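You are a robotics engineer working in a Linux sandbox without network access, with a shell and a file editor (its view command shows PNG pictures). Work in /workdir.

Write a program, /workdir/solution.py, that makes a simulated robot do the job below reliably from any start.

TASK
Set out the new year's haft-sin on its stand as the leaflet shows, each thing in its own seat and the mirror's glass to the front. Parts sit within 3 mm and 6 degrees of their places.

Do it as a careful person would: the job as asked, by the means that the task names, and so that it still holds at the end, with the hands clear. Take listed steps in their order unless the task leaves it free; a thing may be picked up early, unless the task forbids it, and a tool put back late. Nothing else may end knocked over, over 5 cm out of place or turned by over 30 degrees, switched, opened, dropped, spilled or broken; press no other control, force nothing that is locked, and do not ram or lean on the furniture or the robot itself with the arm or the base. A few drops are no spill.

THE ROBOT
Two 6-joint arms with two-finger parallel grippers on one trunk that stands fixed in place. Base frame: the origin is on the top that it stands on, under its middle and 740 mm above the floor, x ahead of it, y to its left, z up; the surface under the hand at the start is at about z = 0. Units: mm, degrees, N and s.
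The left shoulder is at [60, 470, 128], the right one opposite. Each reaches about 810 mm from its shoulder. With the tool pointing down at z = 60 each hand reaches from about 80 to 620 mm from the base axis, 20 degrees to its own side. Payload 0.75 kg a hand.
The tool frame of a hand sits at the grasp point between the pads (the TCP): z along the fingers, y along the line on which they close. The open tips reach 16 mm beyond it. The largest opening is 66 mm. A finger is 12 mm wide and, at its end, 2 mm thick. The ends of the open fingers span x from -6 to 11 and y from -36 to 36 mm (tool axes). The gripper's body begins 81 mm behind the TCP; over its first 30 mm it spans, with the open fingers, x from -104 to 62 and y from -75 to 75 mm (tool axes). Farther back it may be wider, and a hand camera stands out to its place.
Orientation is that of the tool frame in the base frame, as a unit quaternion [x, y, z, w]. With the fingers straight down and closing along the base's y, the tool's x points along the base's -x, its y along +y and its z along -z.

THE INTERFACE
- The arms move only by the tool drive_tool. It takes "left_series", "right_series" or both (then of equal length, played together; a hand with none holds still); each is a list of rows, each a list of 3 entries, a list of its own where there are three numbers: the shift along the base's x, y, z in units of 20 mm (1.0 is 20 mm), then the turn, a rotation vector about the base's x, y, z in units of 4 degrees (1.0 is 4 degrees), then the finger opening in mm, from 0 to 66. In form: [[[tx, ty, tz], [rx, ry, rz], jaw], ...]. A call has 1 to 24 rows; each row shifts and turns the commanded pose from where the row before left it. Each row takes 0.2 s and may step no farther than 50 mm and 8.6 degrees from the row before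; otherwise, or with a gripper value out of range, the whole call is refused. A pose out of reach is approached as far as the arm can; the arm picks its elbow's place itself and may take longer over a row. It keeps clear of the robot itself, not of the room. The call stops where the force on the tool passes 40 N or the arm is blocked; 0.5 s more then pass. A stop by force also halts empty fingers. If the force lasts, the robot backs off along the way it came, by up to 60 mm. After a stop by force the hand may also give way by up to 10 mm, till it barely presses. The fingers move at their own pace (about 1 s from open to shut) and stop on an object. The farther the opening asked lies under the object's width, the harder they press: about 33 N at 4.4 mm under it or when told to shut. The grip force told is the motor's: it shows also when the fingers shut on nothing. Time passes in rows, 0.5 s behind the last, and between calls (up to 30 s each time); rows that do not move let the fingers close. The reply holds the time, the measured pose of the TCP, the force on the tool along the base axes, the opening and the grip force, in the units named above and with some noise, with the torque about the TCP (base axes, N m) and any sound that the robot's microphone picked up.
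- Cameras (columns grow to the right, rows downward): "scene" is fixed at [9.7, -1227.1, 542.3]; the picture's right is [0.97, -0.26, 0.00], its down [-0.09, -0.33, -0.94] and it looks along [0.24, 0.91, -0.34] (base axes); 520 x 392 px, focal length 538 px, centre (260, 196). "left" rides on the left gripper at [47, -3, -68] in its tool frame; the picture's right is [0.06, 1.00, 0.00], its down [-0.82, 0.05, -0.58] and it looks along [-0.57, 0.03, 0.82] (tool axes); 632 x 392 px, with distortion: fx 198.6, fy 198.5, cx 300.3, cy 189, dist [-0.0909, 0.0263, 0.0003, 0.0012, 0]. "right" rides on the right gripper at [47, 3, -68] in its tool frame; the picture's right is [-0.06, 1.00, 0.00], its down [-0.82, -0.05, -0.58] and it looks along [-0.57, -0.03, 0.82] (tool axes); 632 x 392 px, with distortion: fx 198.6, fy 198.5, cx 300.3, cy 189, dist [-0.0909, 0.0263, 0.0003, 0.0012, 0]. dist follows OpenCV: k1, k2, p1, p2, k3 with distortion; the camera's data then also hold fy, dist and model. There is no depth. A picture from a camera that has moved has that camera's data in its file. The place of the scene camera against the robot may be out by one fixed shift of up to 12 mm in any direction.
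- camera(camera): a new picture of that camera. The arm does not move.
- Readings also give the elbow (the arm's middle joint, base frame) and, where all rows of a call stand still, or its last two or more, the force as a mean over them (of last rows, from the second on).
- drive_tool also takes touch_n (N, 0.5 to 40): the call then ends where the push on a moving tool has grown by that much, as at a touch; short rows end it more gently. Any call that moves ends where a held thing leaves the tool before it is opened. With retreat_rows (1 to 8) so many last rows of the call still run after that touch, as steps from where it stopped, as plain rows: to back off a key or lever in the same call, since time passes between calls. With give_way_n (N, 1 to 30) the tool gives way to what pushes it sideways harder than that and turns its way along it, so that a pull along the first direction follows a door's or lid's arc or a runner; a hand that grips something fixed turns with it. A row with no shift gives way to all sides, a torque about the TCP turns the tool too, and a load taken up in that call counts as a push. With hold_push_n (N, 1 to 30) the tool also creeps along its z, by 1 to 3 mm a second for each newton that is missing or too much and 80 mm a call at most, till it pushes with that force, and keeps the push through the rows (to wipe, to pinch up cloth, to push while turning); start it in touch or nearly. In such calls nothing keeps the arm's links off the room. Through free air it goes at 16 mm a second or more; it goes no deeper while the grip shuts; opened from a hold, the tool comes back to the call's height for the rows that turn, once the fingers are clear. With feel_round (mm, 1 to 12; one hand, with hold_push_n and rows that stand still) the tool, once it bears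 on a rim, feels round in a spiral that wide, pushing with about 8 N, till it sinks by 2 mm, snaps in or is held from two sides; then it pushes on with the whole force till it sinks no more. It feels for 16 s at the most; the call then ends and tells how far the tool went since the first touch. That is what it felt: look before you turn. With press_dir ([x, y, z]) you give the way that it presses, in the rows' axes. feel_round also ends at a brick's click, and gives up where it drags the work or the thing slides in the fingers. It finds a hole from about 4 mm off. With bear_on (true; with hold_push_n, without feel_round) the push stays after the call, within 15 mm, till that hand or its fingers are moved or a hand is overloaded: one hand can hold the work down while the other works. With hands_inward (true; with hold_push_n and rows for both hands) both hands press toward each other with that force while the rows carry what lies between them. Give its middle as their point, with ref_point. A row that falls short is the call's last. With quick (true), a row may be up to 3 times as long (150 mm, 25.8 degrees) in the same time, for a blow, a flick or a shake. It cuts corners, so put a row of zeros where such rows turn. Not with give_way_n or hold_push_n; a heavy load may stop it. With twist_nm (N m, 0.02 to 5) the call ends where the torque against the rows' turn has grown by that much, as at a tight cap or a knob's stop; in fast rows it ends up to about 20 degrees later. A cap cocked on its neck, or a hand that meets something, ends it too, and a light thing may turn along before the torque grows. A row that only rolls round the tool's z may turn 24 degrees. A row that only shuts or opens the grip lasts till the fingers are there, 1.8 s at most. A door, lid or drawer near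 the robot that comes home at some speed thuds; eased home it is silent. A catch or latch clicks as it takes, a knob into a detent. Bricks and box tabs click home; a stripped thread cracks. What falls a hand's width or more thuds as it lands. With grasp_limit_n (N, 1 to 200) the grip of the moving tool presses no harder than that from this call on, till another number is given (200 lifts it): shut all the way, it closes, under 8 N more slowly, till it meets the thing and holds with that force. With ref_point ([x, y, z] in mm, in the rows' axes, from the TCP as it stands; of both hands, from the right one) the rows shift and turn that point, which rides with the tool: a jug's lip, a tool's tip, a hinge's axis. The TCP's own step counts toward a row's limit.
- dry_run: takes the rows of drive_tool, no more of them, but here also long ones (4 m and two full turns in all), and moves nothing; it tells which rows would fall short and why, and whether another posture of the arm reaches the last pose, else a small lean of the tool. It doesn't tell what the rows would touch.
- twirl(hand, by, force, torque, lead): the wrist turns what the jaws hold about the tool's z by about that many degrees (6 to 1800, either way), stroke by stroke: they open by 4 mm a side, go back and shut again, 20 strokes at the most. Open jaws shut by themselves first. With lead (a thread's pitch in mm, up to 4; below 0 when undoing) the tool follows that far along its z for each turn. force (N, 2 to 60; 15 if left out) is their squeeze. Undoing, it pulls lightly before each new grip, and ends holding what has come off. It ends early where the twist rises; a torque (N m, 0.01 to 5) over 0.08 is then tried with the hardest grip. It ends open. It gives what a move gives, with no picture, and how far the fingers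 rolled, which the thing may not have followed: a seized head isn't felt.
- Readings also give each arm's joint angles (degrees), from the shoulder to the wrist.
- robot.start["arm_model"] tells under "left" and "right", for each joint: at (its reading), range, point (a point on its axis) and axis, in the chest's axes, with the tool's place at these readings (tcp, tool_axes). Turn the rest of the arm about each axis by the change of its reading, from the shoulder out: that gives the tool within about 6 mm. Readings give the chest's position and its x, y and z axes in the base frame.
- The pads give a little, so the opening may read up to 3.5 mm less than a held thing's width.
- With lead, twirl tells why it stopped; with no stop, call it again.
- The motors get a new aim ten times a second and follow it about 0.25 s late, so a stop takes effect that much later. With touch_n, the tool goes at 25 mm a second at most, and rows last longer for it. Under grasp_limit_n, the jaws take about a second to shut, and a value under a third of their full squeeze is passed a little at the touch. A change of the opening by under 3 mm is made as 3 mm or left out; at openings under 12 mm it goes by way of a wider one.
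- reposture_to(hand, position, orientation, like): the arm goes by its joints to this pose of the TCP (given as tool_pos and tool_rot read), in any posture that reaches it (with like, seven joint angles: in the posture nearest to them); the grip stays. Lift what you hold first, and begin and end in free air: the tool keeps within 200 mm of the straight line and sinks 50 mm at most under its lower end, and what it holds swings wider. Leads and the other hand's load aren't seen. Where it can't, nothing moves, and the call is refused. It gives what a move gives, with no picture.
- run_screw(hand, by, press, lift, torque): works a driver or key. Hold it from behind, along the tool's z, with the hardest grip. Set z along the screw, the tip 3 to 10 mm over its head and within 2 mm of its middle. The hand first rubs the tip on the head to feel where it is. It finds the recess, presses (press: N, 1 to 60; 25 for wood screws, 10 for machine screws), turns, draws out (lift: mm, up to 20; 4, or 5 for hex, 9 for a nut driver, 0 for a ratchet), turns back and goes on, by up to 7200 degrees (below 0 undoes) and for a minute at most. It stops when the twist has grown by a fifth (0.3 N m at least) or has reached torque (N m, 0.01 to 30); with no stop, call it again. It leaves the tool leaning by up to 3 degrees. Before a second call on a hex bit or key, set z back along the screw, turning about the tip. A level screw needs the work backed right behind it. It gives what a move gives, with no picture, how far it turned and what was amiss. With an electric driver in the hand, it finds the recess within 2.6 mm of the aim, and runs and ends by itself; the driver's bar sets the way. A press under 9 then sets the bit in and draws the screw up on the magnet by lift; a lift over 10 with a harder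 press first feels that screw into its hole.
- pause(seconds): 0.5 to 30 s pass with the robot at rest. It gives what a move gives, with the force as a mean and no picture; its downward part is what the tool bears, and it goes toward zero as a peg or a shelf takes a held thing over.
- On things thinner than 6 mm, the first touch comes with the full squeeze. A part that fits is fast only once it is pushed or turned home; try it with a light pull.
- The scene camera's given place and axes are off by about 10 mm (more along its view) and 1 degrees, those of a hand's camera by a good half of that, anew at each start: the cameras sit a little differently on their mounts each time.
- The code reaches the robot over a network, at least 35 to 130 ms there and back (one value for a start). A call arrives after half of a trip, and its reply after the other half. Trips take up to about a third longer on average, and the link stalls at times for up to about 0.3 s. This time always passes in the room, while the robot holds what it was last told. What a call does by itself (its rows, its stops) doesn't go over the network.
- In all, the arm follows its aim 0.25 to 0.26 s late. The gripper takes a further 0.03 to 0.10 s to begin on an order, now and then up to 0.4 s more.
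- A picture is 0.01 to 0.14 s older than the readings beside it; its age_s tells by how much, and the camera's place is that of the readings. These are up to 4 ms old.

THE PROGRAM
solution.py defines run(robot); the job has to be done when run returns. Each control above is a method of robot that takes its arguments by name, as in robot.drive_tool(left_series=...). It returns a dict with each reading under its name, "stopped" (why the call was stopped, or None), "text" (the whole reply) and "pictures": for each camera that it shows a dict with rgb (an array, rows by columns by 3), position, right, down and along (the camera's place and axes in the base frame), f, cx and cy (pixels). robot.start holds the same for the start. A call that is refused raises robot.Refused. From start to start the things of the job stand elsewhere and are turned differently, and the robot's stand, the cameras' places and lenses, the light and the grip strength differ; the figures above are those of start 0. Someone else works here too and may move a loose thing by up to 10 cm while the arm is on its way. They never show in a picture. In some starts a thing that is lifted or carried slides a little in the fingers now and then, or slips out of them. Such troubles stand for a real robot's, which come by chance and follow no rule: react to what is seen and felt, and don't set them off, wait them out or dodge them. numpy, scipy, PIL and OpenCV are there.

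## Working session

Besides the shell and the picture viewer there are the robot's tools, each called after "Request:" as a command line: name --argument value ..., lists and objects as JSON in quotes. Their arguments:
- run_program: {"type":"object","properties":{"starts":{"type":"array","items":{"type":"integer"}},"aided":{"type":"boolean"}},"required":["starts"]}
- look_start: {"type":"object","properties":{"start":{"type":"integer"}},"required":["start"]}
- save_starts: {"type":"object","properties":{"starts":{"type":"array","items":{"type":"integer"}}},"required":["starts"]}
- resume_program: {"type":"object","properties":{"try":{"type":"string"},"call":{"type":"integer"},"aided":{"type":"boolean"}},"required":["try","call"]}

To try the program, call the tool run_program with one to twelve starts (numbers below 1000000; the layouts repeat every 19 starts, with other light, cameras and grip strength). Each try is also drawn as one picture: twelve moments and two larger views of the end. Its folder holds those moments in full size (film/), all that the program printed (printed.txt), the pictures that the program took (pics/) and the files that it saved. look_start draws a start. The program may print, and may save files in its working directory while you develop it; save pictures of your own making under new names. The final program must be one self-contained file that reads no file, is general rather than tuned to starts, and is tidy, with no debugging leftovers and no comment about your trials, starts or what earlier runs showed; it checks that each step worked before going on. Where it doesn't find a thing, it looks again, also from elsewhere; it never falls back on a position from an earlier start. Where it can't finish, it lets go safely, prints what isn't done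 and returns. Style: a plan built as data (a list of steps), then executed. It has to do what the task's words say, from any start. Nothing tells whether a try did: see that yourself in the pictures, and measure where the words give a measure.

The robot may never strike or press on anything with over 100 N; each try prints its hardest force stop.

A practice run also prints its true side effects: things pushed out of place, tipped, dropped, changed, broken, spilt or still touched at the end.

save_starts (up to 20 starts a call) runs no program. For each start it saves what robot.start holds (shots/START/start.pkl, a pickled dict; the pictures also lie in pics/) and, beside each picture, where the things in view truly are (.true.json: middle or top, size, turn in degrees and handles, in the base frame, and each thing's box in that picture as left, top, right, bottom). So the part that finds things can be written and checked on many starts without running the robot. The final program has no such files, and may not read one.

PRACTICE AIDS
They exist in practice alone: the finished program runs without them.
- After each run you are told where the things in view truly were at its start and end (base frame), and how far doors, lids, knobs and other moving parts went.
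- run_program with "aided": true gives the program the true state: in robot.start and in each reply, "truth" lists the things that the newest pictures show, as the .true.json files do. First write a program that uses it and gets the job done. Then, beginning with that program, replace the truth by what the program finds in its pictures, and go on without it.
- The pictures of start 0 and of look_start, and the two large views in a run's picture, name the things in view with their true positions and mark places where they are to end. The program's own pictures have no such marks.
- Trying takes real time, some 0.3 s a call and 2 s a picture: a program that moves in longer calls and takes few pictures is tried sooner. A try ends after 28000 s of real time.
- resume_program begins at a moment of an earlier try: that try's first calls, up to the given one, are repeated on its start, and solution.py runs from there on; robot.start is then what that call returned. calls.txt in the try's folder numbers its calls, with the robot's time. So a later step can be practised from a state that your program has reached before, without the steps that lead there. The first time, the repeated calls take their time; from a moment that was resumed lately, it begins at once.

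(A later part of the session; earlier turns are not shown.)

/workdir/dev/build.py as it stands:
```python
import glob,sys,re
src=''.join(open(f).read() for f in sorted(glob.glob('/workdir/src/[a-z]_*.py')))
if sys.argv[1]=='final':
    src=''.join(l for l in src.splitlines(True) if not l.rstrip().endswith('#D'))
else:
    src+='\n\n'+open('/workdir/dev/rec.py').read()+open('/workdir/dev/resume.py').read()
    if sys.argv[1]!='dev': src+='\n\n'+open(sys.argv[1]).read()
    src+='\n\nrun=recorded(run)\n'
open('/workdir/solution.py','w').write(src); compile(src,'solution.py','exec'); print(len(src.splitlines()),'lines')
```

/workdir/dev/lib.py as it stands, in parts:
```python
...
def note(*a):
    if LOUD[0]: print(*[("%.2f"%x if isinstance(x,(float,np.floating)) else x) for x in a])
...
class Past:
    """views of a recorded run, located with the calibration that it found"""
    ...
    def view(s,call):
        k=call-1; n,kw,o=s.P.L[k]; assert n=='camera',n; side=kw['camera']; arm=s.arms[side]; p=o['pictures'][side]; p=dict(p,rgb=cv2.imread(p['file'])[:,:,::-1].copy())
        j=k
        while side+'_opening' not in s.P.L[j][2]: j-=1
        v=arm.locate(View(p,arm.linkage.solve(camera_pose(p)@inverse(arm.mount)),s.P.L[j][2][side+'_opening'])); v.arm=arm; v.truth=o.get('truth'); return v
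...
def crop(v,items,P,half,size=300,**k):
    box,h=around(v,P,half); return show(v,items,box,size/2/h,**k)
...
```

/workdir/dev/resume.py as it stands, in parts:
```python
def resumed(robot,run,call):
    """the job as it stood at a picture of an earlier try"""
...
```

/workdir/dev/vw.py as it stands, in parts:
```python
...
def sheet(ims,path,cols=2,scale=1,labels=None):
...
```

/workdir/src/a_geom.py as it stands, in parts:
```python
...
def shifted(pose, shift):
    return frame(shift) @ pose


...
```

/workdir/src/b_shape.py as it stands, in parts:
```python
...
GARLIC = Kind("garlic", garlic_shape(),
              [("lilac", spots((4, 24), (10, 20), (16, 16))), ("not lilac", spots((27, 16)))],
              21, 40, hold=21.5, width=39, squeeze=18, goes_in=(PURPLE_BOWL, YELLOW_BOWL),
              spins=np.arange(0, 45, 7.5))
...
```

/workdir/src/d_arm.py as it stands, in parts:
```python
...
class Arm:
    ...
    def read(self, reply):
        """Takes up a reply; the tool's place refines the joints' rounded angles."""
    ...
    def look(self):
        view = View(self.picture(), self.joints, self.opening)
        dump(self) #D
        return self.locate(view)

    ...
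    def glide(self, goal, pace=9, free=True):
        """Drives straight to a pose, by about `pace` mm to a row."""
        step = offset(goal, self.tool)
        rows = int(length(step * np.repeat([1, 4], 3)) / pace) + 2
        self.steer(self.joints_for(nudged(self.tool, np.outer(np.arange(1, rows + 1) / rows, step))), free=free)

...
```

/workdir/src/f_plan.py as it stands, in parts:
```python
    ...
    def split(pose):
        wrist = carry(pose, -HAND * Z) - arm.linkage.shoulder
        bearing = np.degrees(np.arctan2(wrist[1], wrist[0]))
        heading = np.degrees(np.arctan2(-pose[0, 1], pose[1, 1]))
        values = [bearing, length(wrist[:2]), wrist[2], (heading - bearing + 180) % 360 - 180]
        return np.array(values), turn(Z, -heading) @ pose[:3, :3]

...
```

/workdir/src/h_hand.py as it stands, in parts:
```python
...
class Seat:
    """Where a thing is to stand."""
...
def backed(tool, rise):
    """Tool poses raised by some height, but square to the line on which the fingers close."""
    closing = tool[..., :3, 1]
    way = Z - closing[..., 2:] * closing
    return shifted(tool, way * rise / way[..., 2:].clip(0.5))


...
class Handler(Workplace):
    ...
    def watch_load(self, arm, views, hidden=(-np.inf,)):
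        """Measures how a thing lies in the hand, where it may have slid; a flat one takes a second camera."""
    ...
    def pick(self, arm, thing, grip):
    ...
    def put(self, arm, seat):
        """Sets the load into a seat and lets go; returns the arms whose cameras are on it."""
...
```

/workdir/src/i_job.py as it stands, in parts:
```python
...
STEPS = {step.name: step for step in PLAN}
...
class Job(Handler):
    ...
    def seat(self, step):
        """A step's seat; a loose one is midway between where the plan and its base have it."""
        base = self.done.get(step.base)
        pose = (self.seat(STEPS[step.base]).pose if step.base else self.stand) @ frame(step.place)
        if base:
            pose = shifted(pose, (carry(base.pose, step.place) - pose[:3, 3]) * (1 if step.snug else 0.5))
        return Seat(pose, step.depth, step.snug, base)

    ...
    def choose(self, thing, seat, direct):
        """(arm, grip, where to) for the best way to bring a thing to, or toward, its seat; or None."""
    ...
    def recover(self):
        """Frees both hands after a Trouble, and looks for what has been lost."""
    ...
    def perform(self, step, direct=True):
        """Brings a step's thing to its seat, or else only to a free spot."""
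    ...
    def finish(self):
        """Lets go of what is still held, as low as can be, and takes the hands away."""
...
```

```bash
cd /workdir/dev; cat > t1.py <<'E'
from lib import *
A=Past('044_start115'); ims=[]
for c in (528,530,536,539,541):
    try:
        v=A.view(c); ims.append(crop(v,[],(264.7,-5,45),45,size=380))
    except AssertionError as e: print(c,e)
sheet(ims,'../v/a.png',3)
E
python t1.py; grep -n "" ../runs/044_start115/calls.txt | sed -n 533,542p | cut -c1-100; cat resume.py; grep -n "PINCH" ../src/f_plan.py | head -3
```

```text
536 reposture_to
539 drive_tool
533:533 1010.5 s drive_tool
534:534 1012.3 s drive_tool
535:535 1014.7 s drive_tool
536:536 1015.5 s reposture_to
537:537 1019.0 s drive_tool
538:538 1019.1 s camera
539:539 1024.5 s drive_tool
540:540 1026.3 s drive_tool
541:541 1026.3 s camera
542:542 1061.7 s drive_tool
def resumed(robot,run,call):
    """the job as it stood at a picture of an earlier try"""
    f=open(f'/workdir/runs/{run}/state.pkl','rb')
    while True:
        k,S=pickle.load(f)
        if k==call: break
    f=open(f'/workdir/runs/{run}/log.pkl','rb'); start=pickle.load(f); L=[pickle.load(f) for _ in range(call)]
    J=Job.__new__(Job); J.arms=[]; Rec.job=J
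    J.stand=S['stand']; J.surveyed=True; J.holders=S['holders']; J.lost=[]; J.vanished=[]; J.shunned=[]
    J.things=[Thing(next(k for k in KINDS if k.name==n),p) for n,p in S['things']]; J.done={k:J.things[i] for k,i in S['done'].items()}
    for t,h in zip(J.things,S['homes']): t.home=h
    for side,d in zip(('left','right'),S['arms']):
        a=Arm.__new__(Arm); a.robot,a.side=robot,side; m=start['arm_model'][side]
        a.linkage=Linkage(np.add(start['chest position'],m['point'][1]),np.sign(m['axis'][0][2])); a.sag=np.zeros(6); a.jaw=OPEN; a.clamped=0; a.load=None; first=True
        for n,kw,o in L:
            if n=='pause' and first: a.read(o); q0=a.joints
            if n=='camera' and kw['camera']==side and first: a.mount=inverse(a.linkage.forward(q0))@camera_pose(o['pictures'][side]); first=False
            if n=='reposture_to' and kw['hand']==side: a.command=frame(kw['position'],Rotation.from_quat(kw['orientation']).as_matrix())
            if n=='drive_tool' and side+'_series' in kw:
                for t,r,a.jaw in kw[side+'_series']: a.command=nudged(a.command,np.r_[np.array(t)*20,np.array(r)*4])
                if o['stopped']: a.read(o); a.command=a.linkage.forward(a.joints)
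        a.__dict__.update(d); a.load=None if d['load'] is None else J.things[d['load']]; J.arms.append(a)
    return J
5:PINCH = np.array([3.9, 0, 12])  # the point of the tool between the fingertips
```

View /workdir/v/a.png

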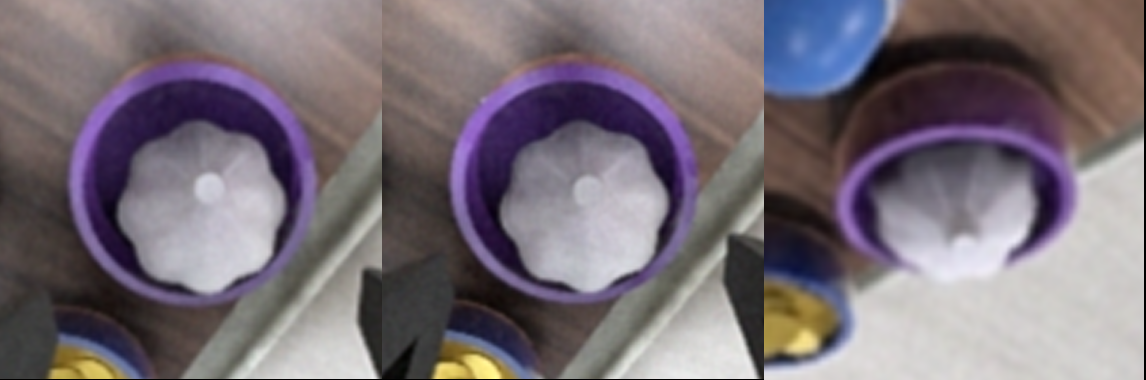

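```bash
cd /workdir; cat > dev/x_neck.py <<'E'
def run(robot):
    J=resumed(robot,'044_start115',530)
    g=[t for t in J.things if t.kind is GARLIC][0]
    GARLIC.hold,GARLIC.width,GARLIC.squeeze=36,11,10
    arm=J.arms[1]
    arm.glide(backed(arm.tool,20))
    J.perform(STEPS['garlic'])
    J.finish()
E
python dev/build.py dev/x_neck.py; cat src/f_plan.py | sed -n 1,110p
```

```text
2175 lines


# ------------------------------------------------------------- keeping clear

PINCH = np.array([3.9, 0, 12])  # the point of the tool between the fingertips
REACH = 585                     # how far from its shoulder a wrist is taken
CRUISE = 105                    # an empty hand stays this high, over whatever may have been moved
KNUCKLES = [(0, 33, -36), (0, -33, -36)]
KNUCKLE_ROOM = 172              # the robot keeps these points of a hand nearly so far from its arm's foot
HAND_BALLS = np.array([(x, y, -82, 16) for x in (-11, 11) for y in range(-60, 61, 20)]
                      + [(52, 0, -76, 13), (35, 0, -92, 17), (-80, 0, -116, 29), (-45, 0, -108, 24)]
                      + [(-100, y, z - 116, 9) for y, z, _ in ring(25, 0, count=8)]
                      + [(0, 0, z, 34) for z in (-115, -145, -175, -200)], float)


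def slab(pose, half_x, half_y, top, radius=0.0, bottom=-1000.0, at=(0, 0)):
    """An obstacle: an upright block with rounded corners; with no sides left, a post."""
    return (*carry(pose, (*at, 0))[:2], np.radians(yaw_of(pose)), half_x, half_y, radius, bottom, top)


def post(place, radius, top, bottom=-1000.0):
    return slab(frame(place), 0, 0, top, radius, bottom)


def slabs_of(thing):
    kind, pose = thing.kind, thing.pose
    if not kind.round:
        return [slab(pose, 7, half, pose[2, 3] + top) for half, top in ((50, 122), (38, 140), (18, 151))]
    if not thing.toppled:
        return [post(thing.middle, kind.radius, pose[2, 3] + kind.height)]
    middles = carry(pose, np.outer(np.linspace(0.15, 0.85, 5) * kind.height, Z))
    return [post(middle, kind.radius, thing.heights.max()) for middle in middles]


def load_balls(kind):
    if not kind.round:
        return np.array([(0, y, z, 6) for z, half in zip(range(6, 150, 12), [20, 20] + [44] * 7 + [38, 30, 15])
                         for y in np.linspace(-half, half, 9)])
    return np.array([(*point, 0) for z in np.linspace(0, kind.height, 5) for point in ring(kind.radius, z, count=12)])


def body_balls(arm, joints, jaw, loaded=True):
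    """Middles and radii of balls that fill an arm, its hand and its load."""
    cuts = np.array([FINGERTIP[0], FINGERTIP[1], (-45, -24, 26, 5, 30), (-68, -26, 26, 6, 38)])
    along = [np.interp(np.arange(-66, 16, 9), cuts[::-1, 0], column[::-1]) for column in cuts.T]
    fingers = [(x, side * (jaw / 2 + y), z, 0) for z, x0, x1, y0, y1 in zip(*along) for side in (1, -1)
               for x, y in ((x0, y0), (x1, y0), (x0, y1), (x1, y1), ((x0 + x1) / 2, y1))]
    balls = np.vstack([fingers, HAND_BALLS])
    if arm.load and loaded:
        load = load_balls(arm.load.kind)
        balls = np.vstack([balls, np.c_[carry(arm.grip, load[:, :3]), load[:, 3]]])
    tools = arm.tool_at(joints)
    wrist, elbow = carry(tools, -HAND * Z), arm.linkage.elbow(joints)
    forearm = np.stack([wrist + part * (elbow - wrist) for part in np.linspace(0.12, 1, 8)], -2)
    return (np.concatenate([carry(tools, balls[:, :3]), forearm], -2), np.r_[balls[:, 3], [38] * 8])


def gaps(middles, radii, obstacles):
    """For each obstacle, how near each set of balls comes to it."""
    found = []
    for x, y, yaw, half_x, half_y, radius, bottom, top in obstacles:
        dx, dy, z = middles[..., 0] - x, middles[..., 1] - y, middles[..., 2]
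        beside = np.hypot((abs(dx * np.cos(yaw) + dy * np.sin(yaw)) - half_x).clip(0),
                          (abs(dy * np.cos(yaw) - dx * np.sin(yaw)) - half_y).clip(0)) - radius
        above = np.maximum(z - top, bottom - z)
        gap = np.hypot(beside.clip(0), above.clip(0)) + np.maximum(beside, above).clip(None, 0)
        found.append((gap - radii).min(1))
    return np.array(found)


def clearance(middles, radii, obstacles):
    return gaps(middles, radii, obstacles).min(0)


def allowed(joints):
    return ((joints > JOINT_LOW) & (joints < JOINT_HIGH)).all(-1)


def strain(arm, poses):
    """How awkward tool poses are for an arm; infinite where it can't take them."""
    joints = arm.joints_for(poses)
    stretch = length(carry(poses, -HAND * Z) - arm.linkage.shoulder, axis=-1)
    knuckles = carry(arm.linkage.forward(joints), KNUCKLES) - arm.linkage.shoulder * (1, 1, 0.12)
    cramp = KNUCKLE_ROOM - length(knuckles, axis=-1).min(-1)
    excesses = [(stretch - 510) / 35, cramp / 5, abs(joints[..., 3]) / 45, abs(joints[..., 5]) / 110,
                (45 - joints[..., 4]) / 15, (joints[..., 2] - 150) / 15]
    return np.where(allowed(joints), (np.clip(excesses, 0, None) ** 2).sum(0), np.inf)


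def swing(arm, start, end, parts):
    """Poses between two, with the wrist going round the shoulder and the hand's slope kept."""
    def split(pose):
        wrist = carry(pose, -HAND * Z) - arm.linkage.shoulder
        bearing = np.degrees(np.arctan2(wrist[1], wrist[0]))
        heading = np.degrees(np.arctan2(-pose[0, 1], pose[1, 1]))
        values = [bearing, length(wrist[:2]), wrist[2], (heading - bearing + 180) % 360 - 180]
        return np.array(values), turn(Z, -heading) @ pose[:3, :3]

    (a, slope_a), (b, slope_b) = split(start), split(end)
    bearing, out, up, heading = (a + np.outer(parts, b - a)).T
    rotation = turn(Z, bearing + heading) @ from_rotvec(np.outer(parts, to_rotvec(slope_b @ slope_a.T))) @ slope_a
    wrist = arm.linkage.shoulder + turn(Z, bearing)[..., 0] * out[:, None] + np.outer(up, Z)
    return frame(wrist + HAND * rotation[..., 2], rotation)


def extent(arm, start, end):
    """The length of a swing, with a degree counted as 4 mm."""
    poses = swing(arm, start, end, np.linspace(0, 1, 5))
    return length(offset(poses[1:], poses[:-1]) * np.repeat([1, 4], 3), axis=1).sum()
```

Request:
resume_program --try "044_start115" --call 530 --aided true

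```text
start 115: the program ran to its end; ended at 1382 s after 101 calls; force stops 0; side effects: none; picture: runs/045_start115/film.png
truly, at the start (base frame, mm): white sumac bowl middle [137.0, -113.0, 21.0], turned -33.0 degrees; small yellow bowl middle [134.0, 339.0, 17.0], turned -120.0 degrees; blue coin bowl middle [399.0, 420.0, 25.0], turned -115.0 degrees; small purple bowl middle [143.0, -294.0, 17.0], turned 154.0 degrees; pink pudding bowl middle [422.0, -248.0, 23.0], turned -175.0 degrees; teal sprout bowl middle [243.0, 340.0, 37.0], turned 58.0 degrees; green oleaster bowl middle [280.0, -127.0, 27.0], turned 137.0 degrees; small red apple middle [508.0, 410.0, 26.0], turned 113.0 degrees; garlic bulb middle [435.0, -112.0, 26.0], turned -90.0 degrees; red wooden egg middle [351.0, 548.0, 24.0], turned 155.0 degrees; blue wooden egg middle [513.0, 268.0, 30.0], turned 124.0 degrees; arched mirror middle [505.0, -175.0, 81.0], turned -90.0 degrees; brass candlestick middle [510.0, 348.0, 40.0], turned 8.0 degrees; red candle middle [510.0, 35.0, 49.0], turned -90.0 degrees; brass candlestick middle [180.0, 55.0, 34.0], turned 173.0 degrees; red candle middle [510.0, -35.0, 49.0], turned -90.0 degrees
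truly, at the end (base frame, mm): white sumac bowl middle [261.0, 225.0, 36.0], turned 5.0 degrees; small yellow bowl middle [261.0, 149.0, 32.0], turned -123.0 degrees; blue coin bowl middle [261.0, 73.0, 34.0], turned 103.0 degrees; small purple bowl middle [261.0, -3.0, 32.0], turned 123.0 degrees; pink pudding bowl middle [332.0, 185.0, 32.0], turned -77.0 degrees; teal sprout bowl middle [332.0, 111.0, 46.0], turned -52.0 degrees; green oleaster bowl middle [331.0, 34.0, 36.0], turned 135.0 degrees; small red apple middle [508.0, 410.0, 26.0], turned 113.0 degrees; garlic bulb middle [261.0, -1.0, 48.0], turned -83.0 degrees; red wooden egg middle [336.0, 252.0, 53.0], turned 79.0 degrees; blue wooden egg middle [336.0, -32.0, 53.0], turned 153.0 degrees; arched mirror middle [412.0, 111.0, 102.0], turned -90.0 degrees; brass candlestick middle [411.0, 232.0, 67.0], turned 36.0 degrees; red candle middle [411.0, 232.0, 127.0], turned -62.0 degrees; brass candlestick middle [412.0, -12.0, 67.0], turned 150.0 degrees; red candle middle [413.0, -12.0, 127.0], turned -101.0 degrees
garlic: the garlic lies otherwise than it seemed
garlic: the garlic isn't where it was
garlic: right arm: the garlic has slipped out
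garlic: the garlic wasn't gripped
garlic: the garlic wasn't gripped
garlic: the garlic wasn't gripped
garlic: the garlic wasn't gripped
garlic: the garlic lies otherwise than it seemed
garlic: the garlic isn't where it was
```

```bash
cd /workdir; grep -v route runs/045_start115/dbg.txt | cut -c1-170 | head -50
```

```text
1/1007 STEP garlic True
1/1007 choose garlic right 8.82 direct False lean 30.00 [136. -20.   0.] [0. 0. 1.]
1/1007   stance [1.2] [ 67.34  31.31  74.16  -1.4   71.78 -58.32]
3/1011   hunt garlic 88 0.91 48 103.67 [260.09  -1.39  48.75] [ 0. -0.  1.] T 258,-3,19 t30
3/1011   watch garlic 0.91 48 0.77 [ 0.03 -0.09  0.39 -0.06 -0.08 -0.26] [260.14  -1.49  29.14] T 258,-3,19 t30
3/1011   stance [0.99] [55.25 33.8  75.3  30.72 73.82 78.66]
3/1011 TROUBLE the garlic lies otherwise than it seemed
3/1011 choose garlic right 0.13 direct True lean 5.00 [264.69  -4.99  26.91] [0. 0. 1.]
3/1011   stance [0.04] [67.69 31.03 74.15 -0.74 69.6   0.8 ]
5/1019   watch garlic 0.79 46 0.89 [ 0.13  0.42 -0.35 -0.01 -0.02 -0.57] [260.29  -1.08  28.79] T 258,-3,19 t30
5/1019   stance [0.04] [67.71 31.14 74.03 -0.8  69.61  1.41]
6/1021   glide [-0.13  0.4   1.44  0.38 -0.21 -0.04]
7/1021   watch garlic 0.70 49 0.86 [-0.15 -0.39  0.21  0.01  0.01 -1.01] [260.13  -1.46  29.01] T 258,-3,19 t30
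7/1021   hunt garlic 115 0.97 65 139.02 [261.14  -4.4   48.82] [ 0.25 -0.46  0.85] T 258,-3,19 t30
7/1021   hunt garlic 99 0.61 41 140.69 [260.34  -0.87  47.6 ] [-0.  0.  1.] T 258,-3,19 t30
7/1021 TROUBLE the garlic isn't where it was
8/1031 choose garlic right 8.82 direct False lean 30.00 [136. -20.   0.] [0. 0. 1.]
8/1031   stance [1.2] [ 66.13  33.4   70.51   1.53  76.23 -51.14]
10/1036   hunt garlic 92 1.00 52 101.41 [262.04  -4.09  48.86] [ 0.27 -0.45  0.85] T 258,-3,19 t30
10/1036   watch garlic 1.00 50 101.71 [-0.12 -0.12 -0.01  0.26 -0.24 -0.18] [256.75   5.02  31.88] T 258,-3,19 t30
10/1036   stance [1.04] [ 66.44  32.02  72.89   0.61  73.3  -55.98]
11/1042   glide [ 0.66  1.16  1.16 -0.1   0.05  0.12]
12/1042   watch garlic 1.00 44 66.33 [-0.3  -0.04  0.01  0.42 -0.28  0.18] [256.54   5.17  31.96] T 258,-3,19 t30
13/1044   glide [ 1.28 -1.51  0.44 -0.12  0.05 -0.11]
14/1045   glide [ 0.36  1.29 -0.19  0.37 -0.17 -0.11]
15/1047   shut 9.40 5.30
16/1048 TROUBLE right arm: the garlic has slipped out
24/1063   hunt garlic 65 0.90 46 64.27 [261.17  -4.82  48.79] [ 0.26 -0.44  0.86] T 258,-3,19 t29
24/1063   hunt garlic 28 0.52 17 30.29 [257.31  -3.2   53.75] [ 0.24 -0.46  0.86] T 258,-3,19 t29
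24/1063   hunt garlic 0 0.29 4 -3.20 [214.43 126.05  25.26] [-0.  0.  1.] T 258,-3,19 t29
24/1063 choose garlic right 8.70 direct False lean 30.00 [136. -20.   0.] [0. 0. 1.]
24/1063   stance [1.07] [ 67.06  31.56  73.67  -0.75  72.6  -57.64]
27/1092   hunt garlic 98 0.98 51 107.26 [262.15  -4.19  49.02] [ 0.29 -0.42  0.86] T 258,-3,19 t29
27/1092   watch garlic 0.98 51 106.86 [-0.15 -0.1  -0.04  0.25 -0.12 -0.36] [256.43   4.38  31.83] T 258,-3,19 t29
27/1092   stance [1.03] [ 66.92  31.99  72.89  -0.59  73.23 -60.01]
28/1097   glide [-1.12 -0.66 -0.87 -0.41  0.06  0.16]
29/1097   watch garlic 1.00 45 106.65 [-0.36 -0.26 -0.09  0.06 -0.41 -0.51] [256.43   4.24  31.68] T 258,-3,19 t29
30/1099   glide [ 0.48 -0.39  0.15  0.32 -0.22 -0.2 ]
31/1101   shut 21.40 8.00
31/1101 TROUBLE the garlic wasn't gripped
38/1116   hunt garlic 97 0.81 70 91.05 [261.48  -4.51  48.34] [ 0.25 -0.45  0.86] T 258,-3,19 t29
38/1116   hunt garlic 0 0.00 0 0.00 [418.96  66.15  23.45] [-0.  0.  1.] T 258,-3,19 t29
38/1116   hunt garlic 0 0.38 5 -4.00 [213.2  129.73  23.02] [ 0. -0.  1.] T 258,-3,19 t29
38/1116 choose garlic left 10.17 direct False lean 40.00 [136. -20.   0.] [0. 0. 1.]
40/1145   stance [1.15] [66.01 31.55 74.39  0.85 67.79  1.53]
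43/1152   hunt garlic 95 0.96 64 96.44 [261.67  -4.59  48.21] [ 0.2  -0.47  0.86] T 258,-3,19 t29
43/1152   watch garlic 0.88 59 96.84 [-0.06  0.09  0.19 -0.23 -0.14 -0.02] [257.76   4.73  31.08] T 258,-3,19 t29
43/1152   stance [1.08] [66.96 30.99 75.4  -1.49 66.58  1.05]
44/1158   glide [-1.24  0.6   1.08 -0.13  0.09 -0.17]
45/1158   watch garlic 0.87 62 101.54 [-0.12  0.24  0.4   0.09 -1.74  2.98] [257.72   4.65  31.29] T 258,-3,19 t29
```

```bash
cd /workdir; grep -E "shut|choose|TROUBLE|load|check" runs/045_start115/dbg.txt | cut -c1-150 | tail -22; grep -h "^[0-9/]* *shut" runs/04[234]*/dbg.txt | awk '{print int($3/3)*3, int($4)}' | sort -n | uniq -c | tr '\n' ';'
```

```text
3/1011 TROUBLE the garlic lies otherwise than it seemed
3/1011 choose garlic right 0.13 direct True lean 5.00 [264.69  -4.99  26.91] [0. 0. 1.]
7/1021 TROUBLE the garlic isn't where it was
8/1031 choose garlic right 8.82 direct False lean 30.00 [136. -20.   0.] [0. 0. 1.]
15/1047   shut 9.40 5.30
16/1048 TROUBLE right arm: the garlic has slipped out
24/1063 choose garlic right 8.70 direct False lean 30.00 [136. -20.   0.] [0. 0. 1.]
31/1101   shut 21.40 8.00
31/1101 TROUBLE the garlic wasn't gripped
38/1116 choose garlic left 10.17 direct False lean 40.00 [136. -20.   0.] [0. 0. 1.]
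47/1161   shut 21.00 7.50
47/1161 TROUBLE the garlic wasn't gripped
57/1185 choose garlic right 10.64 direct False lean 30.00 [114.  24.   0.] [0. 0. 1.]
65/1230   shut 20.50 8.40
65/1230 TROUBLE the garlic wasn't gripped
73/1248 choose garlic right 12.22 direct False lean 50.00 [136. -20.   0.] [0. 0. 1.]
80/1287   shut 20.60 7.40
80/1287 TROUBLE the garlic wasn't gripped
87/1304 choose garlic left 11.87 direct False lean 30.00 [114.  24.   0.] [0. 0. 1.]
92/1345 TROUBLE the garlic lies otherwise than it seemed
92/1345 choose garlic right 0.16 direct True lean 5.00 [264.69  -4.99  26.91] [0. 0. 1.]
99/1367 TROUBLE the garlic isn't where it was
     10 9 14;     12 9 15;      5 9 16;      5 9 17;      3 9 18;      1 9 19;      2 9 22;      1 9 24;      1 9 25;      1 9 28;      1 9 29;      5 9 32;      8 9 33;      2 18 21;     26 18 22;     10 18 23;      5 18 24;      4 18 25;      1 33 17;      4 33 18;     16 33 19;      3 33 20;      1 33 21;      1 33 22;      4 33 23;      1 36 14;      6 36 15;      7 36 16;      3 36 17;      6 36 18;     21 36 19;      1 36 20;      4 36 21;      2 36 23;     14 39 15;      6 39 16;      6 39 17;      1 42 19;      1 51 22;      1 51 23;      2 51 24;      3 51 25;      4 51 26;      5 54 21;      5 54 22;      8 54 23;     16 54 24;     50 54 25;     28 54 26;     11 54 28;      5 54 29;
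```

```bash
cd /workdir; cat > dev/x_neck.py <<'E'
def run(robot):
    J=resumed(robot,'044_start115',476)
    g=[t for t in J.things if t.kind is GARLIC][0]
    GARLIC.hold,GARLIC.width=16,40.5
    arm=J.arms[1]
    for k in range(3):
        try:
            way=J.choose(g,J.seat(STEPS['garlic']),True)
            J.pick(way[0],g,way[1])
            arm.glide(shifted(arm.tool,Z*60)); J.watch_load(arm,[arm.look()])
            J.put(arm,Seat(g.home))
        except Trouble as t:
            note('TROUBLE',t); J.recover()
    J.perform(STEPS['garlic'])
    J.finish()
E
python dev/build.py dev/x_neck.py
```

```text
2182 lines
```

Request:
resume_program --try "044_start115" --call 476 --aided true

```text
start 115: the program ran to its end; ended at 950 s after 79 calls; force stops 0; side effects: none; picture: runs/046_start115/film.png
truly, at the start (base frame, mm): white sumac bowl middle [137.0, -113.0, 21.0], turned -33.0 degrees; small yellow bowl middle [134.0, 339.0, 17.0], turned -120.0 degrees; blue coin bowl middle [399.0, 420.0, 25.0], turned -115.0 degrees; small purple bowl middle [143.0, -294.0, 17.0], turned 154.0 degrees; pink pudding bowl middle [422.0, -248.0, 23.0], turned -175.0 degrees; teal sprout bowl middle [243.0, 340.0, 37.0], turned 58.0 degrees; green oleaster bowl middle [280.0, -127.0, 27.0], turned 137.0 degrees; small red apple middle [508.0, 410.0, 26.0], turned 113.0 degrees; garlic bulb middle [435.0, -112.0, 26.0], turned -90.0 degrees; red wooden egg middle [351.0, 548.0, 24.0], turned 155.0 degrees; blue wooden egg middle [513.0, 268.0, 30.0], turned 124.0 degrees; arched mirror middle [505.0, -175.0, 81.0], turned -90.0 degrees; brass candlestick middle [510.0, 348.0, 40.0], turned 8.0 degrees; red candle middle [510.0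, 35.0, 49.0], turned -90.0 degrees; brass candlestick middle [180.0, 55.0, 34.0], turned 173.0 degrees; red candle middle [510.0, -35.0, 49.0], turned -90.0 degrees
truly, at the end (base frame, mm): white sumac bowl middle [261.0, 225.0, 36.0], turned 5.0 degrees; small yellow bowl middle [261.0, 149.0, 32.0], turned -123.0 degrees; blue coin bowl middle [261.0, 73.0, 34.0], turned 103.0 degrees; small purple bowl middle [262.0, -5.0, 32.0], turned 117.0 degrees; pink pudding bowl middle [332.0, 185.0, 32.0], turned -77.0 degrees; teal sprout bowl middle [331.0, 111.0, 46.0], turned -52.0 degrees; green oleaster bowl middle [331.0, 34.0, 36.0], turned 135.0 degrees; small red apple middle [508.0, 410.0, 26.0], turned 113.0 degrees; garlic bulb middle [263.0, -4.0, 47.0], turned -74.0 degrees; red wooden egg middle [336.0, 252.0, 53.0], turned 79.0 degrees; blue wooden egg middle [336.0, -32.0, 53.0], turned 153.0 degrees; arched mirror middle [412.0, 111.0, 102.0], turned -90.0 degrees; brass candlestick middle [411.0, 232.0, 67.0], turned 36.0 degrees; red candle middle [411.0, 232.0, 127.0], turned -62.0 degrees; brass candlestick middle [412.0, -12.0, 67.0], turned 150.0 degrees; red candle middle [412.0, -12.0, 127.0], turned -101.0 degrees
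```

```bash
cd /workdir; grep -E "shut|choose|TROUBLE|load|check|down" runs/046_start115/dbg.txt | cut -c1-170 | tail -32
```

```text
0/0 choose garlic right 0.11 direct True lean 5.00 [264.69  -4.99  26.91] [0. 0. 1.]
6/841   shut 39.20 16.80
8/844   load 0.97 63 26/27 [ 0.04  0.12 -0.75 -0.03  0.21  0.04] [ 2.98  0.12 10.66] T 435,-113,44 t0
10/846   load 0.90 56 21/23 [ 0.26  0.01 -0.36  0.04 -0.04 -0.06] [ 3.24  0.13 10.29] T 434,-114,105 t0
12/849   load 0.98 63 27/28 [-0.17  0.    0.25 -0.05  0.03  0.07] [ 3.07  0.13 10.55] T 436,-112,28 t0
14/851   load 1.00 64 26/27 [ 0.06 -0.01 -0.1   0.02 -0.02  0.  ] [ 3.13  0.12 10.45] T 437,-111,12 t1
16/853   load 0.98 64 25/24 [-0.01 -0.01  0.03  0.   -0.02  0.  ] [ 3.11  0.11 10.47] T 436,-112,6 t0
16/853   down 1.12 seen [1.   0.09 1.1 ] tilt 0.32
19/858 choose garlic right 0.10 direct True lean 5.00 [264.69  -4.99  26.91] [0. 0. 1.]
25/868   shut 39.50 17.00
27/870   load 0.97 58 25/25 [-0.32  0.1  -0.7   0.01  0.15 -0.13] [3.13 0.1  9.67] T 436,-113,44 t0
29/874   load 0.86 56 24/25 [ 0.17 -0.02  0.29  0.03 -0.09  0.01] [3.31 0.08 9.96] T 435,-112,105 t1
31/876   load 0.94 60 25/26 [-0.02  0.01  0.01 -0.05  0.06 -0.07] [3.29 0.09 9.97] T 436,-112,28 t1
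33/878   load 0.94 61 27/28 [-0.02  0.04 -0.02 -0.03 -0.05 -0.  ] [3.27 0.14 9.95] T 437,-110,12 t2
35/880   load 0.92 61 25/26 [-0.07 -0.06  0.09  0.01 -0.14 -0.  ] [ 3.2   0.08 10.04] T 436,-111,6 t1
35/880   down 0.91 seen [ 1.12 -0.29  0.83] tilt 0.74
38/885 choose garlic right 0.11 direct True lean 5.00 [264.69  -4.99  26.91] [0. 0. 1.]
44/895   shut 39.50 16.90
46/897   load 0.97 63 26/25 [-0.67  0.09 -0.61 -0.03  0.02  0.08] [ 2.92  0.09 10.24] T 436,-111,43 t0
48/900   load 0.94 59 27/26 [ 0.21 -0.03 -0.18  0.03  0.08 -0.13] [ 3.12  0.05 10.06] T 436,-112,103 t0
50/903   load 0.95 61 27/26 [-0.23  0.05  0.21 -0.01 -0.05  0.11] [ 2.89  0.1  10.27] T 438,-110,31 t0
52/905   load 0.98 63 27/26 [ 0.03  0.   -0.08 -0.02 -0.09 -0.04] [ 2.92  0.1  10.18] T 438,-110,13 t1
54/907   load 0.97 62 25/25 [ 0.04  0.02 -0.06 -0.03 -0.09  0.04] [ 2.96  0.12 10.12] T 437,-110,6 t0
54/907   down 0.92 seen [ 0.66 -0.61  0.97] tilt 0.38
57/913 choose garlic right 0.12 direct True lean 5.00 [264.69  -4.99  26.91] [0. 0. 1.]
63/922   shut 39.50 16.30
65/924   load 0.93 56 24/25 [ 0.05  0.18 -0.64  0.03  0.04  0.  ] [3.02 0.18 8.99] T 436,-109,43 t0
68/932   load 0.97 63 39/37 [ 0.38 -0.08 -0.56  0.08  0.04 -0.08] [3.4  0.1  8.43] T 259,-3,73 t0
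71/936   load 1.00 66 41/38 [-0.02  0.08 -0.06 -0.04 -0.01  0.  ] [3.38 0.18 8.36] T 262,-2,50 t1
73/938   load 0.98 45 29/28 [ 0.09 -0.04 -0.07 -0.01  0.03  0.09] [3.48 0.14 8.29] T 262,-3,40 t0
73/938   down -0.63 seen [ 0.7  -0.3  -0.46] tilt 0.02
77/943   check 1.00 55 44/46 [ 0.88 -0.13 -0.04  0.    0.04 -4.12] [ 1.09  0.01 -0.5  -0.49  1.68 -4.  ] T 263,-4,27 t0
```

```bash
cd /workdir; sed -i 's/GARLIC.hold,GARLIC.width=16,40.5/GARLIC.hold,GARLIC.width=21.5,39/; s/range(3)/range(5)/' dev/x_neck.py; python dev/build.py dev/x_neck.py
```

```text
2182 lines
```

Request:
resume_program --try "044_start115" --call 476 --aided true

```text
start 115: the program ran to its end; ended at 1153 s after 125 calls; force stops 0; side effects: none; picture: runs/047_start115/film.png
truly, at the start (base frame, mm): white sumac bowl middle [137.0, -113.0, 21.0], turned -33.0 degrees; small yellow bowl middle [134.0, 339.0, 17.0], turned -120.0 degrees; blue coin bowl middle [399.0, 420.0, 25.0], turned -115.0 degrees; small purple bowl middle [143.0, -294.0, 17.0], turned 154.0 degrees; pink pudding bowl middle [422.0, -248.0, 23.0], turned -175.0 degrees; teal sprout bowl middle [243.0, 340.0, 37.0], turned 58.0 degrees; green oleaster bowl middle [280.0, -127.0, 27.0], turned 137.0 degrees; small red apple middle [508.0, 410.0, 26.0], turned 113.0 degrees; garlic bulb middle [435.0, -112.0, 26.0], turned -90.0 degrees; red wooden egg middle [351.0, 548.0, 24.0], turned 155.0 degrees; blue wooden egg middle [513.0, 268.0, 30.0], turned 124.0 degrees; arched mirror middle [505.0, -175.0, 81.0], turned -90.0 degrees; brass candlestick middle [510.0, 348.0, 40.0], turned 8.0 degrees; red candle middle [510.0, 35.0, 49.0], turned -90.0 degrees; brass candlestick middle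 [180.0, 55.0, 34.0], turned 173.0 degrees; red candle middle [510.0, -35.0, 49.0], turned -90.0 degrees
truly, at the end (base frame, mm): white sumac bowl middle [261.0, 225.0, 36.0], turned 5.0 degrees; small yellow bowl middle [261.0, 149.0, 32.0], turned -123.0 degrees; blue coin bowl middle [261.0, 73.0, 34.0], turned 103.0 degrees; small purple bowl middle [262.0, -3.0, 32.0], turned 123.0 degrees; pink pudding bowl middle [332.0, 185.0, 32.0], turned -77.0 degrees; teal sprout bowl middle [331.0, 111.0, 46.0], turned -52.0 degrees; green oleaster bowl middle [331.0, 34.0, 36.0], turned 135.0 degrees; small red apple middle [508.0, 410.0, 26.0], turned 113.0 degrees; garlic bulb middle [262.0, -3.0, 47.0], turned -64.0 degrees; red wooden egg middle [336.0, 252.0, 53.0], turned 79.0 degrees; blue wooden egg middle [336.0, -32.0, 53.0], turned 153.0 degrees; arched mirror middle [412.0, 111.0, 102.0], turned -90.0 degrees; brass candlestick middle [411.0, 232.0, 67.0], turned 36.0 degrees; red candle middle [411.0, 232.0, 127.0], turned -62.0 degrees; brass candlestick middle [412.0, -12.0, 67.0], turned 150.0 degrees; red candle middle [412.0, -12.0, 127.0], turned -101.0 degrees
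garlic: right arm: the garlic has slipped out
```

```bash
cd /workdir; grep -E "shut|TROUBLE|load|check|down" runs/047_start115/dbg.txt | cut -c1-130 | tail -42
```

```text
6/841   shut 37.90 16.20
7/843 TROUBLE right arm: the garlic has slipped out
22/892   shut 38.10 16.00
23/894 TROUBLE right arm: the garlic has slipped out
38/945   shut 39.50 16.50
40/948   load 0.92 57 36/37 [-0.43  0.1  -0.92 -0.05  0.01  0.08] [1.9  0.1  7.74] T 436,-114,44 t0
42/950   load 0.89 55 26/28 [ 0.09 -0.05 -0.04 -0.01  0.22  0.09] [1.99 0.05 7.7 ] T 435,-114,104 t0
44/953   load 0.97 59 26/27 [-0.09  0.05  0.04  0.01 -0.22 -0.1 ] [1.9  0.1  7.74] T 437,-112,29 t0
46/955   load 1.00 61 26/26 [ 0.12 -0.03 -0.19 -0.03 -0.    0.1 ] [2.02 0.07 7.55] T 437,-113,13 t1
49/958   load 0.98 60 22/22 [-0.06  0.    0.01 -0.01  0.11 -0.04] [1.96 0.07 7.56] T 438,-113,6 t0
49/958   down 1.12 seen [ 0.92 -1.54  1.11] tilt 0.45
58/973   shut 36.50 17.00
59/975 TROUBLE right arm: the garlic has slipped out
74/1019   shut 38.10 16.10
75/1021 TROUBLE right arm: the garlic has slipped out
90/1073   shut 37.10 16.40
91/1076 TROUBLE right arm: the garlic has slipped out
106/1121   shut 39.70 15.80
108/1123   load 0.92 59 22/25 [ 0.31 -0.55  0.29 -0.05 -0.02  0.12] [ 1.74 -0.55  9.56] T 439,-116,41 t5
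111/1131   load 0.87 52 25/30 [ 0.35 -0.04 -0.66 -0.01  0.04  0.13] [ 2.08 -0.59  8.9 ] T 263,-5,70 t5
117/1138   load 0.87 53 32/37 [-0.11  0.16  0.14 -0.02 -0.05  0.01] [ 1.97 -0.43  9.04] T 263,-3,42 t5
119/1141   load 0.84 36 24/27 [-0.04 -0.05  0.12  0.02  0.04 -0.11] [ 1.93 -0.48  9.16] T 263,-4,33 t4
119/1141   down 0.30 seen [ 0.88 -0.62  0.15] tilt 0.20
123/1146   check 1.00 57 46/46 [-0.01  0.65 -0.09  0.01 -0.   -1.46] [ 0.01  0.79 -0.37 -0.62 -0.2  -1.23] T 262,-3,27 t0
```

```bash
cd /workdir; python - <<'E'
import glob,re
for d in sorted(glob.glob('runs/0[2-4]*_start*')):
    if d[5:8]>'044': continue
    try:L=open(d+'/dbg.txt').read().splitlines()
    except: continue
    if not any('STEP left candlestick' in l for l in L): continue
    for i,l in enumerate(L):
        m=re.match(r'(\d+)/(\d+) TROUBLE \w+ arm: the (.*) has slipped out',l)
        if not m: continue
        j=max(k for k in range(i) if ' shut ' in L[k]); c=max(k for k in range(j) if ' choose ' in L[k]); w=max(k for k in range(j) if ' watch ' in L[k])
        loads=[re.findall(r'\[([^\]]*)\]',x)[1].split() for x in L[j:i] if ' load ' in x]
        print(d[5:],m[3],'call',m[1],'dt',int(m[2])-int(L[j].split('/')[1].split()[0]),'shut',L[j].split()[2:],'lean',re.search(r'lean (\S+)',L[c])[1],L[w].split()[-1],loads[-1:] )
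E
```

```text
027_start11 pudding bowl call 369 dt 13 shut ['54.90', '25.80'] lean 20.00 t0 [['3.61', '0.1', '10.92']]
027_start11 pudding bowl call 438 dt 3 shut ['54.60', '25.00'] lean 20.00 t0 []
027_start11 blue egg call 485 dt 3 shut ['34.80', '19.10'] lean 60.00 t92 []
027_start2 oleaster bowl call 308 dt 3 shut ['54.70', '26.50'] lean 80.00 t55 []
027_start3 sprout bowl call 581 dt 2 shut ['50.80', '26.50'] lean 10.00 t0 []
028_start12 coin bowl call 484 dt 6 shut ['54.70', '25.90'] lean 20.00 t0 [['2.44', '0.11', '12.21']]
028_start15 yellow bowl call 424 dt 5 shut ['55.90', '26.60'] lean 0.00 t0 [['3.15', '0.06', '12.5']]
031_start24 yellow bowl call 533 dt 3 shut ['53.30', '23.60'] lean 0.00 t0 []
031_start24 yellow bowl call 677 dt 3 shut ['53.30', '23.80'] lean 0.00 t0 []
031_start24 garlic call 737 dt 2 shut ['37.40', '16.00'] lean 5.00 t0 []
032_start54 blue egg call 330 dt 3 shut ['35.90', '20.80'] lean 0.00 t0 []
034_start40 blue egg call 88 dt 2 shut ['35.40', '23.20'] lean 20.00 t0 []
034_start44 oleaster bowl call 336 dt 10 shut ['51.70', '27.90'] lean 35.00 t0 [['11.5', '0.29', '22.32']]
034_start47 oleaster bowl call 261 dt 3 shut ['52.10', '23.90'] lean 0.00 t0 []
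036_start59 apple call 1125 dt 2 shut ['40.30', '16.60'] lean 0.00 t0 []
036_start60 garlic call 515 dt 1 shut ['36.90', '17.10'] lean 0.00 t0 []
036_start61 pudding bowl call 336 dt 3 shut ['56.20', '26.10'] lean 5.00 t0 []
036_start61 pudding bowl call 395 dt 6 shut ['54.80', '25.80'] lean 15.00 t0 [['2.71', '0.3', '8.52']]
036_start65 candlestick call 134 dt 2 shut ['20.50', '20.80'] lean 5.00 t0 []
036_start65 apple call 661 dt 5 shut ['40.00', '15.70'] lean 0.00 t0 [['4.44', '-0.07', '12.1']]
040_start1008 garlic call 539 dt 2 shut ['36.80', '16.80'] lean 5.00 t0 []
040_start1019 mirror call 235 dt 3 shut ['11.50', '21.70'] lean 30.00 t0 []
040_start1019 oleaster bowl call 298 dt 3 shut ['54.50', '21.60'] lean 5.00 t0 []
040_start1019 apple call 697 dt 2 shut ['40.10', '16.90'] lean 0.00 t0 []
040_start1024 oleaster bowl call 292 dt 2 shut ['54.60', '26.20'] lean 5.00 t0 []
040_start1024 yellow bowl call 485 dt 3 shut ['55.80', '25.70'] lean 0.00 t0 []
042_start103 sprout bowl call 283 dt 2 shut ['55.80', '24.50'] lean 5.00 t0 []
042_start105 mirror call 206 dt 3 shut ['11.60', '33.20'] lean 50.00 t0 []
042_start105 yellow bowl call 455 dt 2 shut ['53.80', '26.30'] lean 0.00 t0 []
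043_start106 coin bowl call 406 dt 2 shut ['54.80', '24.80'] lean 15.00 t0 []
043_start109 blue egg call 359 dt 4 shut ['35.20', '18.60'] lean 10.00 t0 []
043_start110 pudding bowl call 346 dt 2 shut ['54.90', '28.80'] lean 15.00 t0 []
043_start110 blue egg call 384 dt 6 shut ['36.00', '19.70'] lean 5.00 t0 [['2.98', '0.22', '9.24']]
043_start110 blue egg call 404 dt 2 shut ['35.40', '20.30'] lean 120.00 t107 []
043_start110 blue egg call 466 dt 2 shut ['36.00', '19.60'] lean 60.00 t99 []
043_start111 candlestick call 89 dt 4 shut ['20.40', '23.10'] lean 20.00 t0 [['3.6', '0.33', '11.63']]
044_start112 purple bowl call 407 dt 2 shut ['56.00', '26.50'] lean 0.00 t0 []
044_start114 apple call 546 dt 6 shut ['40.50', '16.40'] lean 0.00 t0 [['4.13', '0.08', '12.49']]
044_start115 garlic call 481 dt 2 shut ['38.60', '17.40'] lean 5.00 t0 []
044_start115 garlic call 497 dt 2 shut ['38.20', '16.70'] lean 5.00 t0 []
044_start115 garlic call 517 dt 9 shut ['38.40', '17.40'] lean 5.00 t0 [['3.83', '0.04', '10.45']]
044_start115 garlic call 533 dt 1 shut ['33.00', '17.20'] lean 30.00 t30 []
044_start115 apple call 552 dt 5 shut ['40.20', '16.70'] lean 10.00 t0 [['1.79', '-0.03', '10.11']]
```

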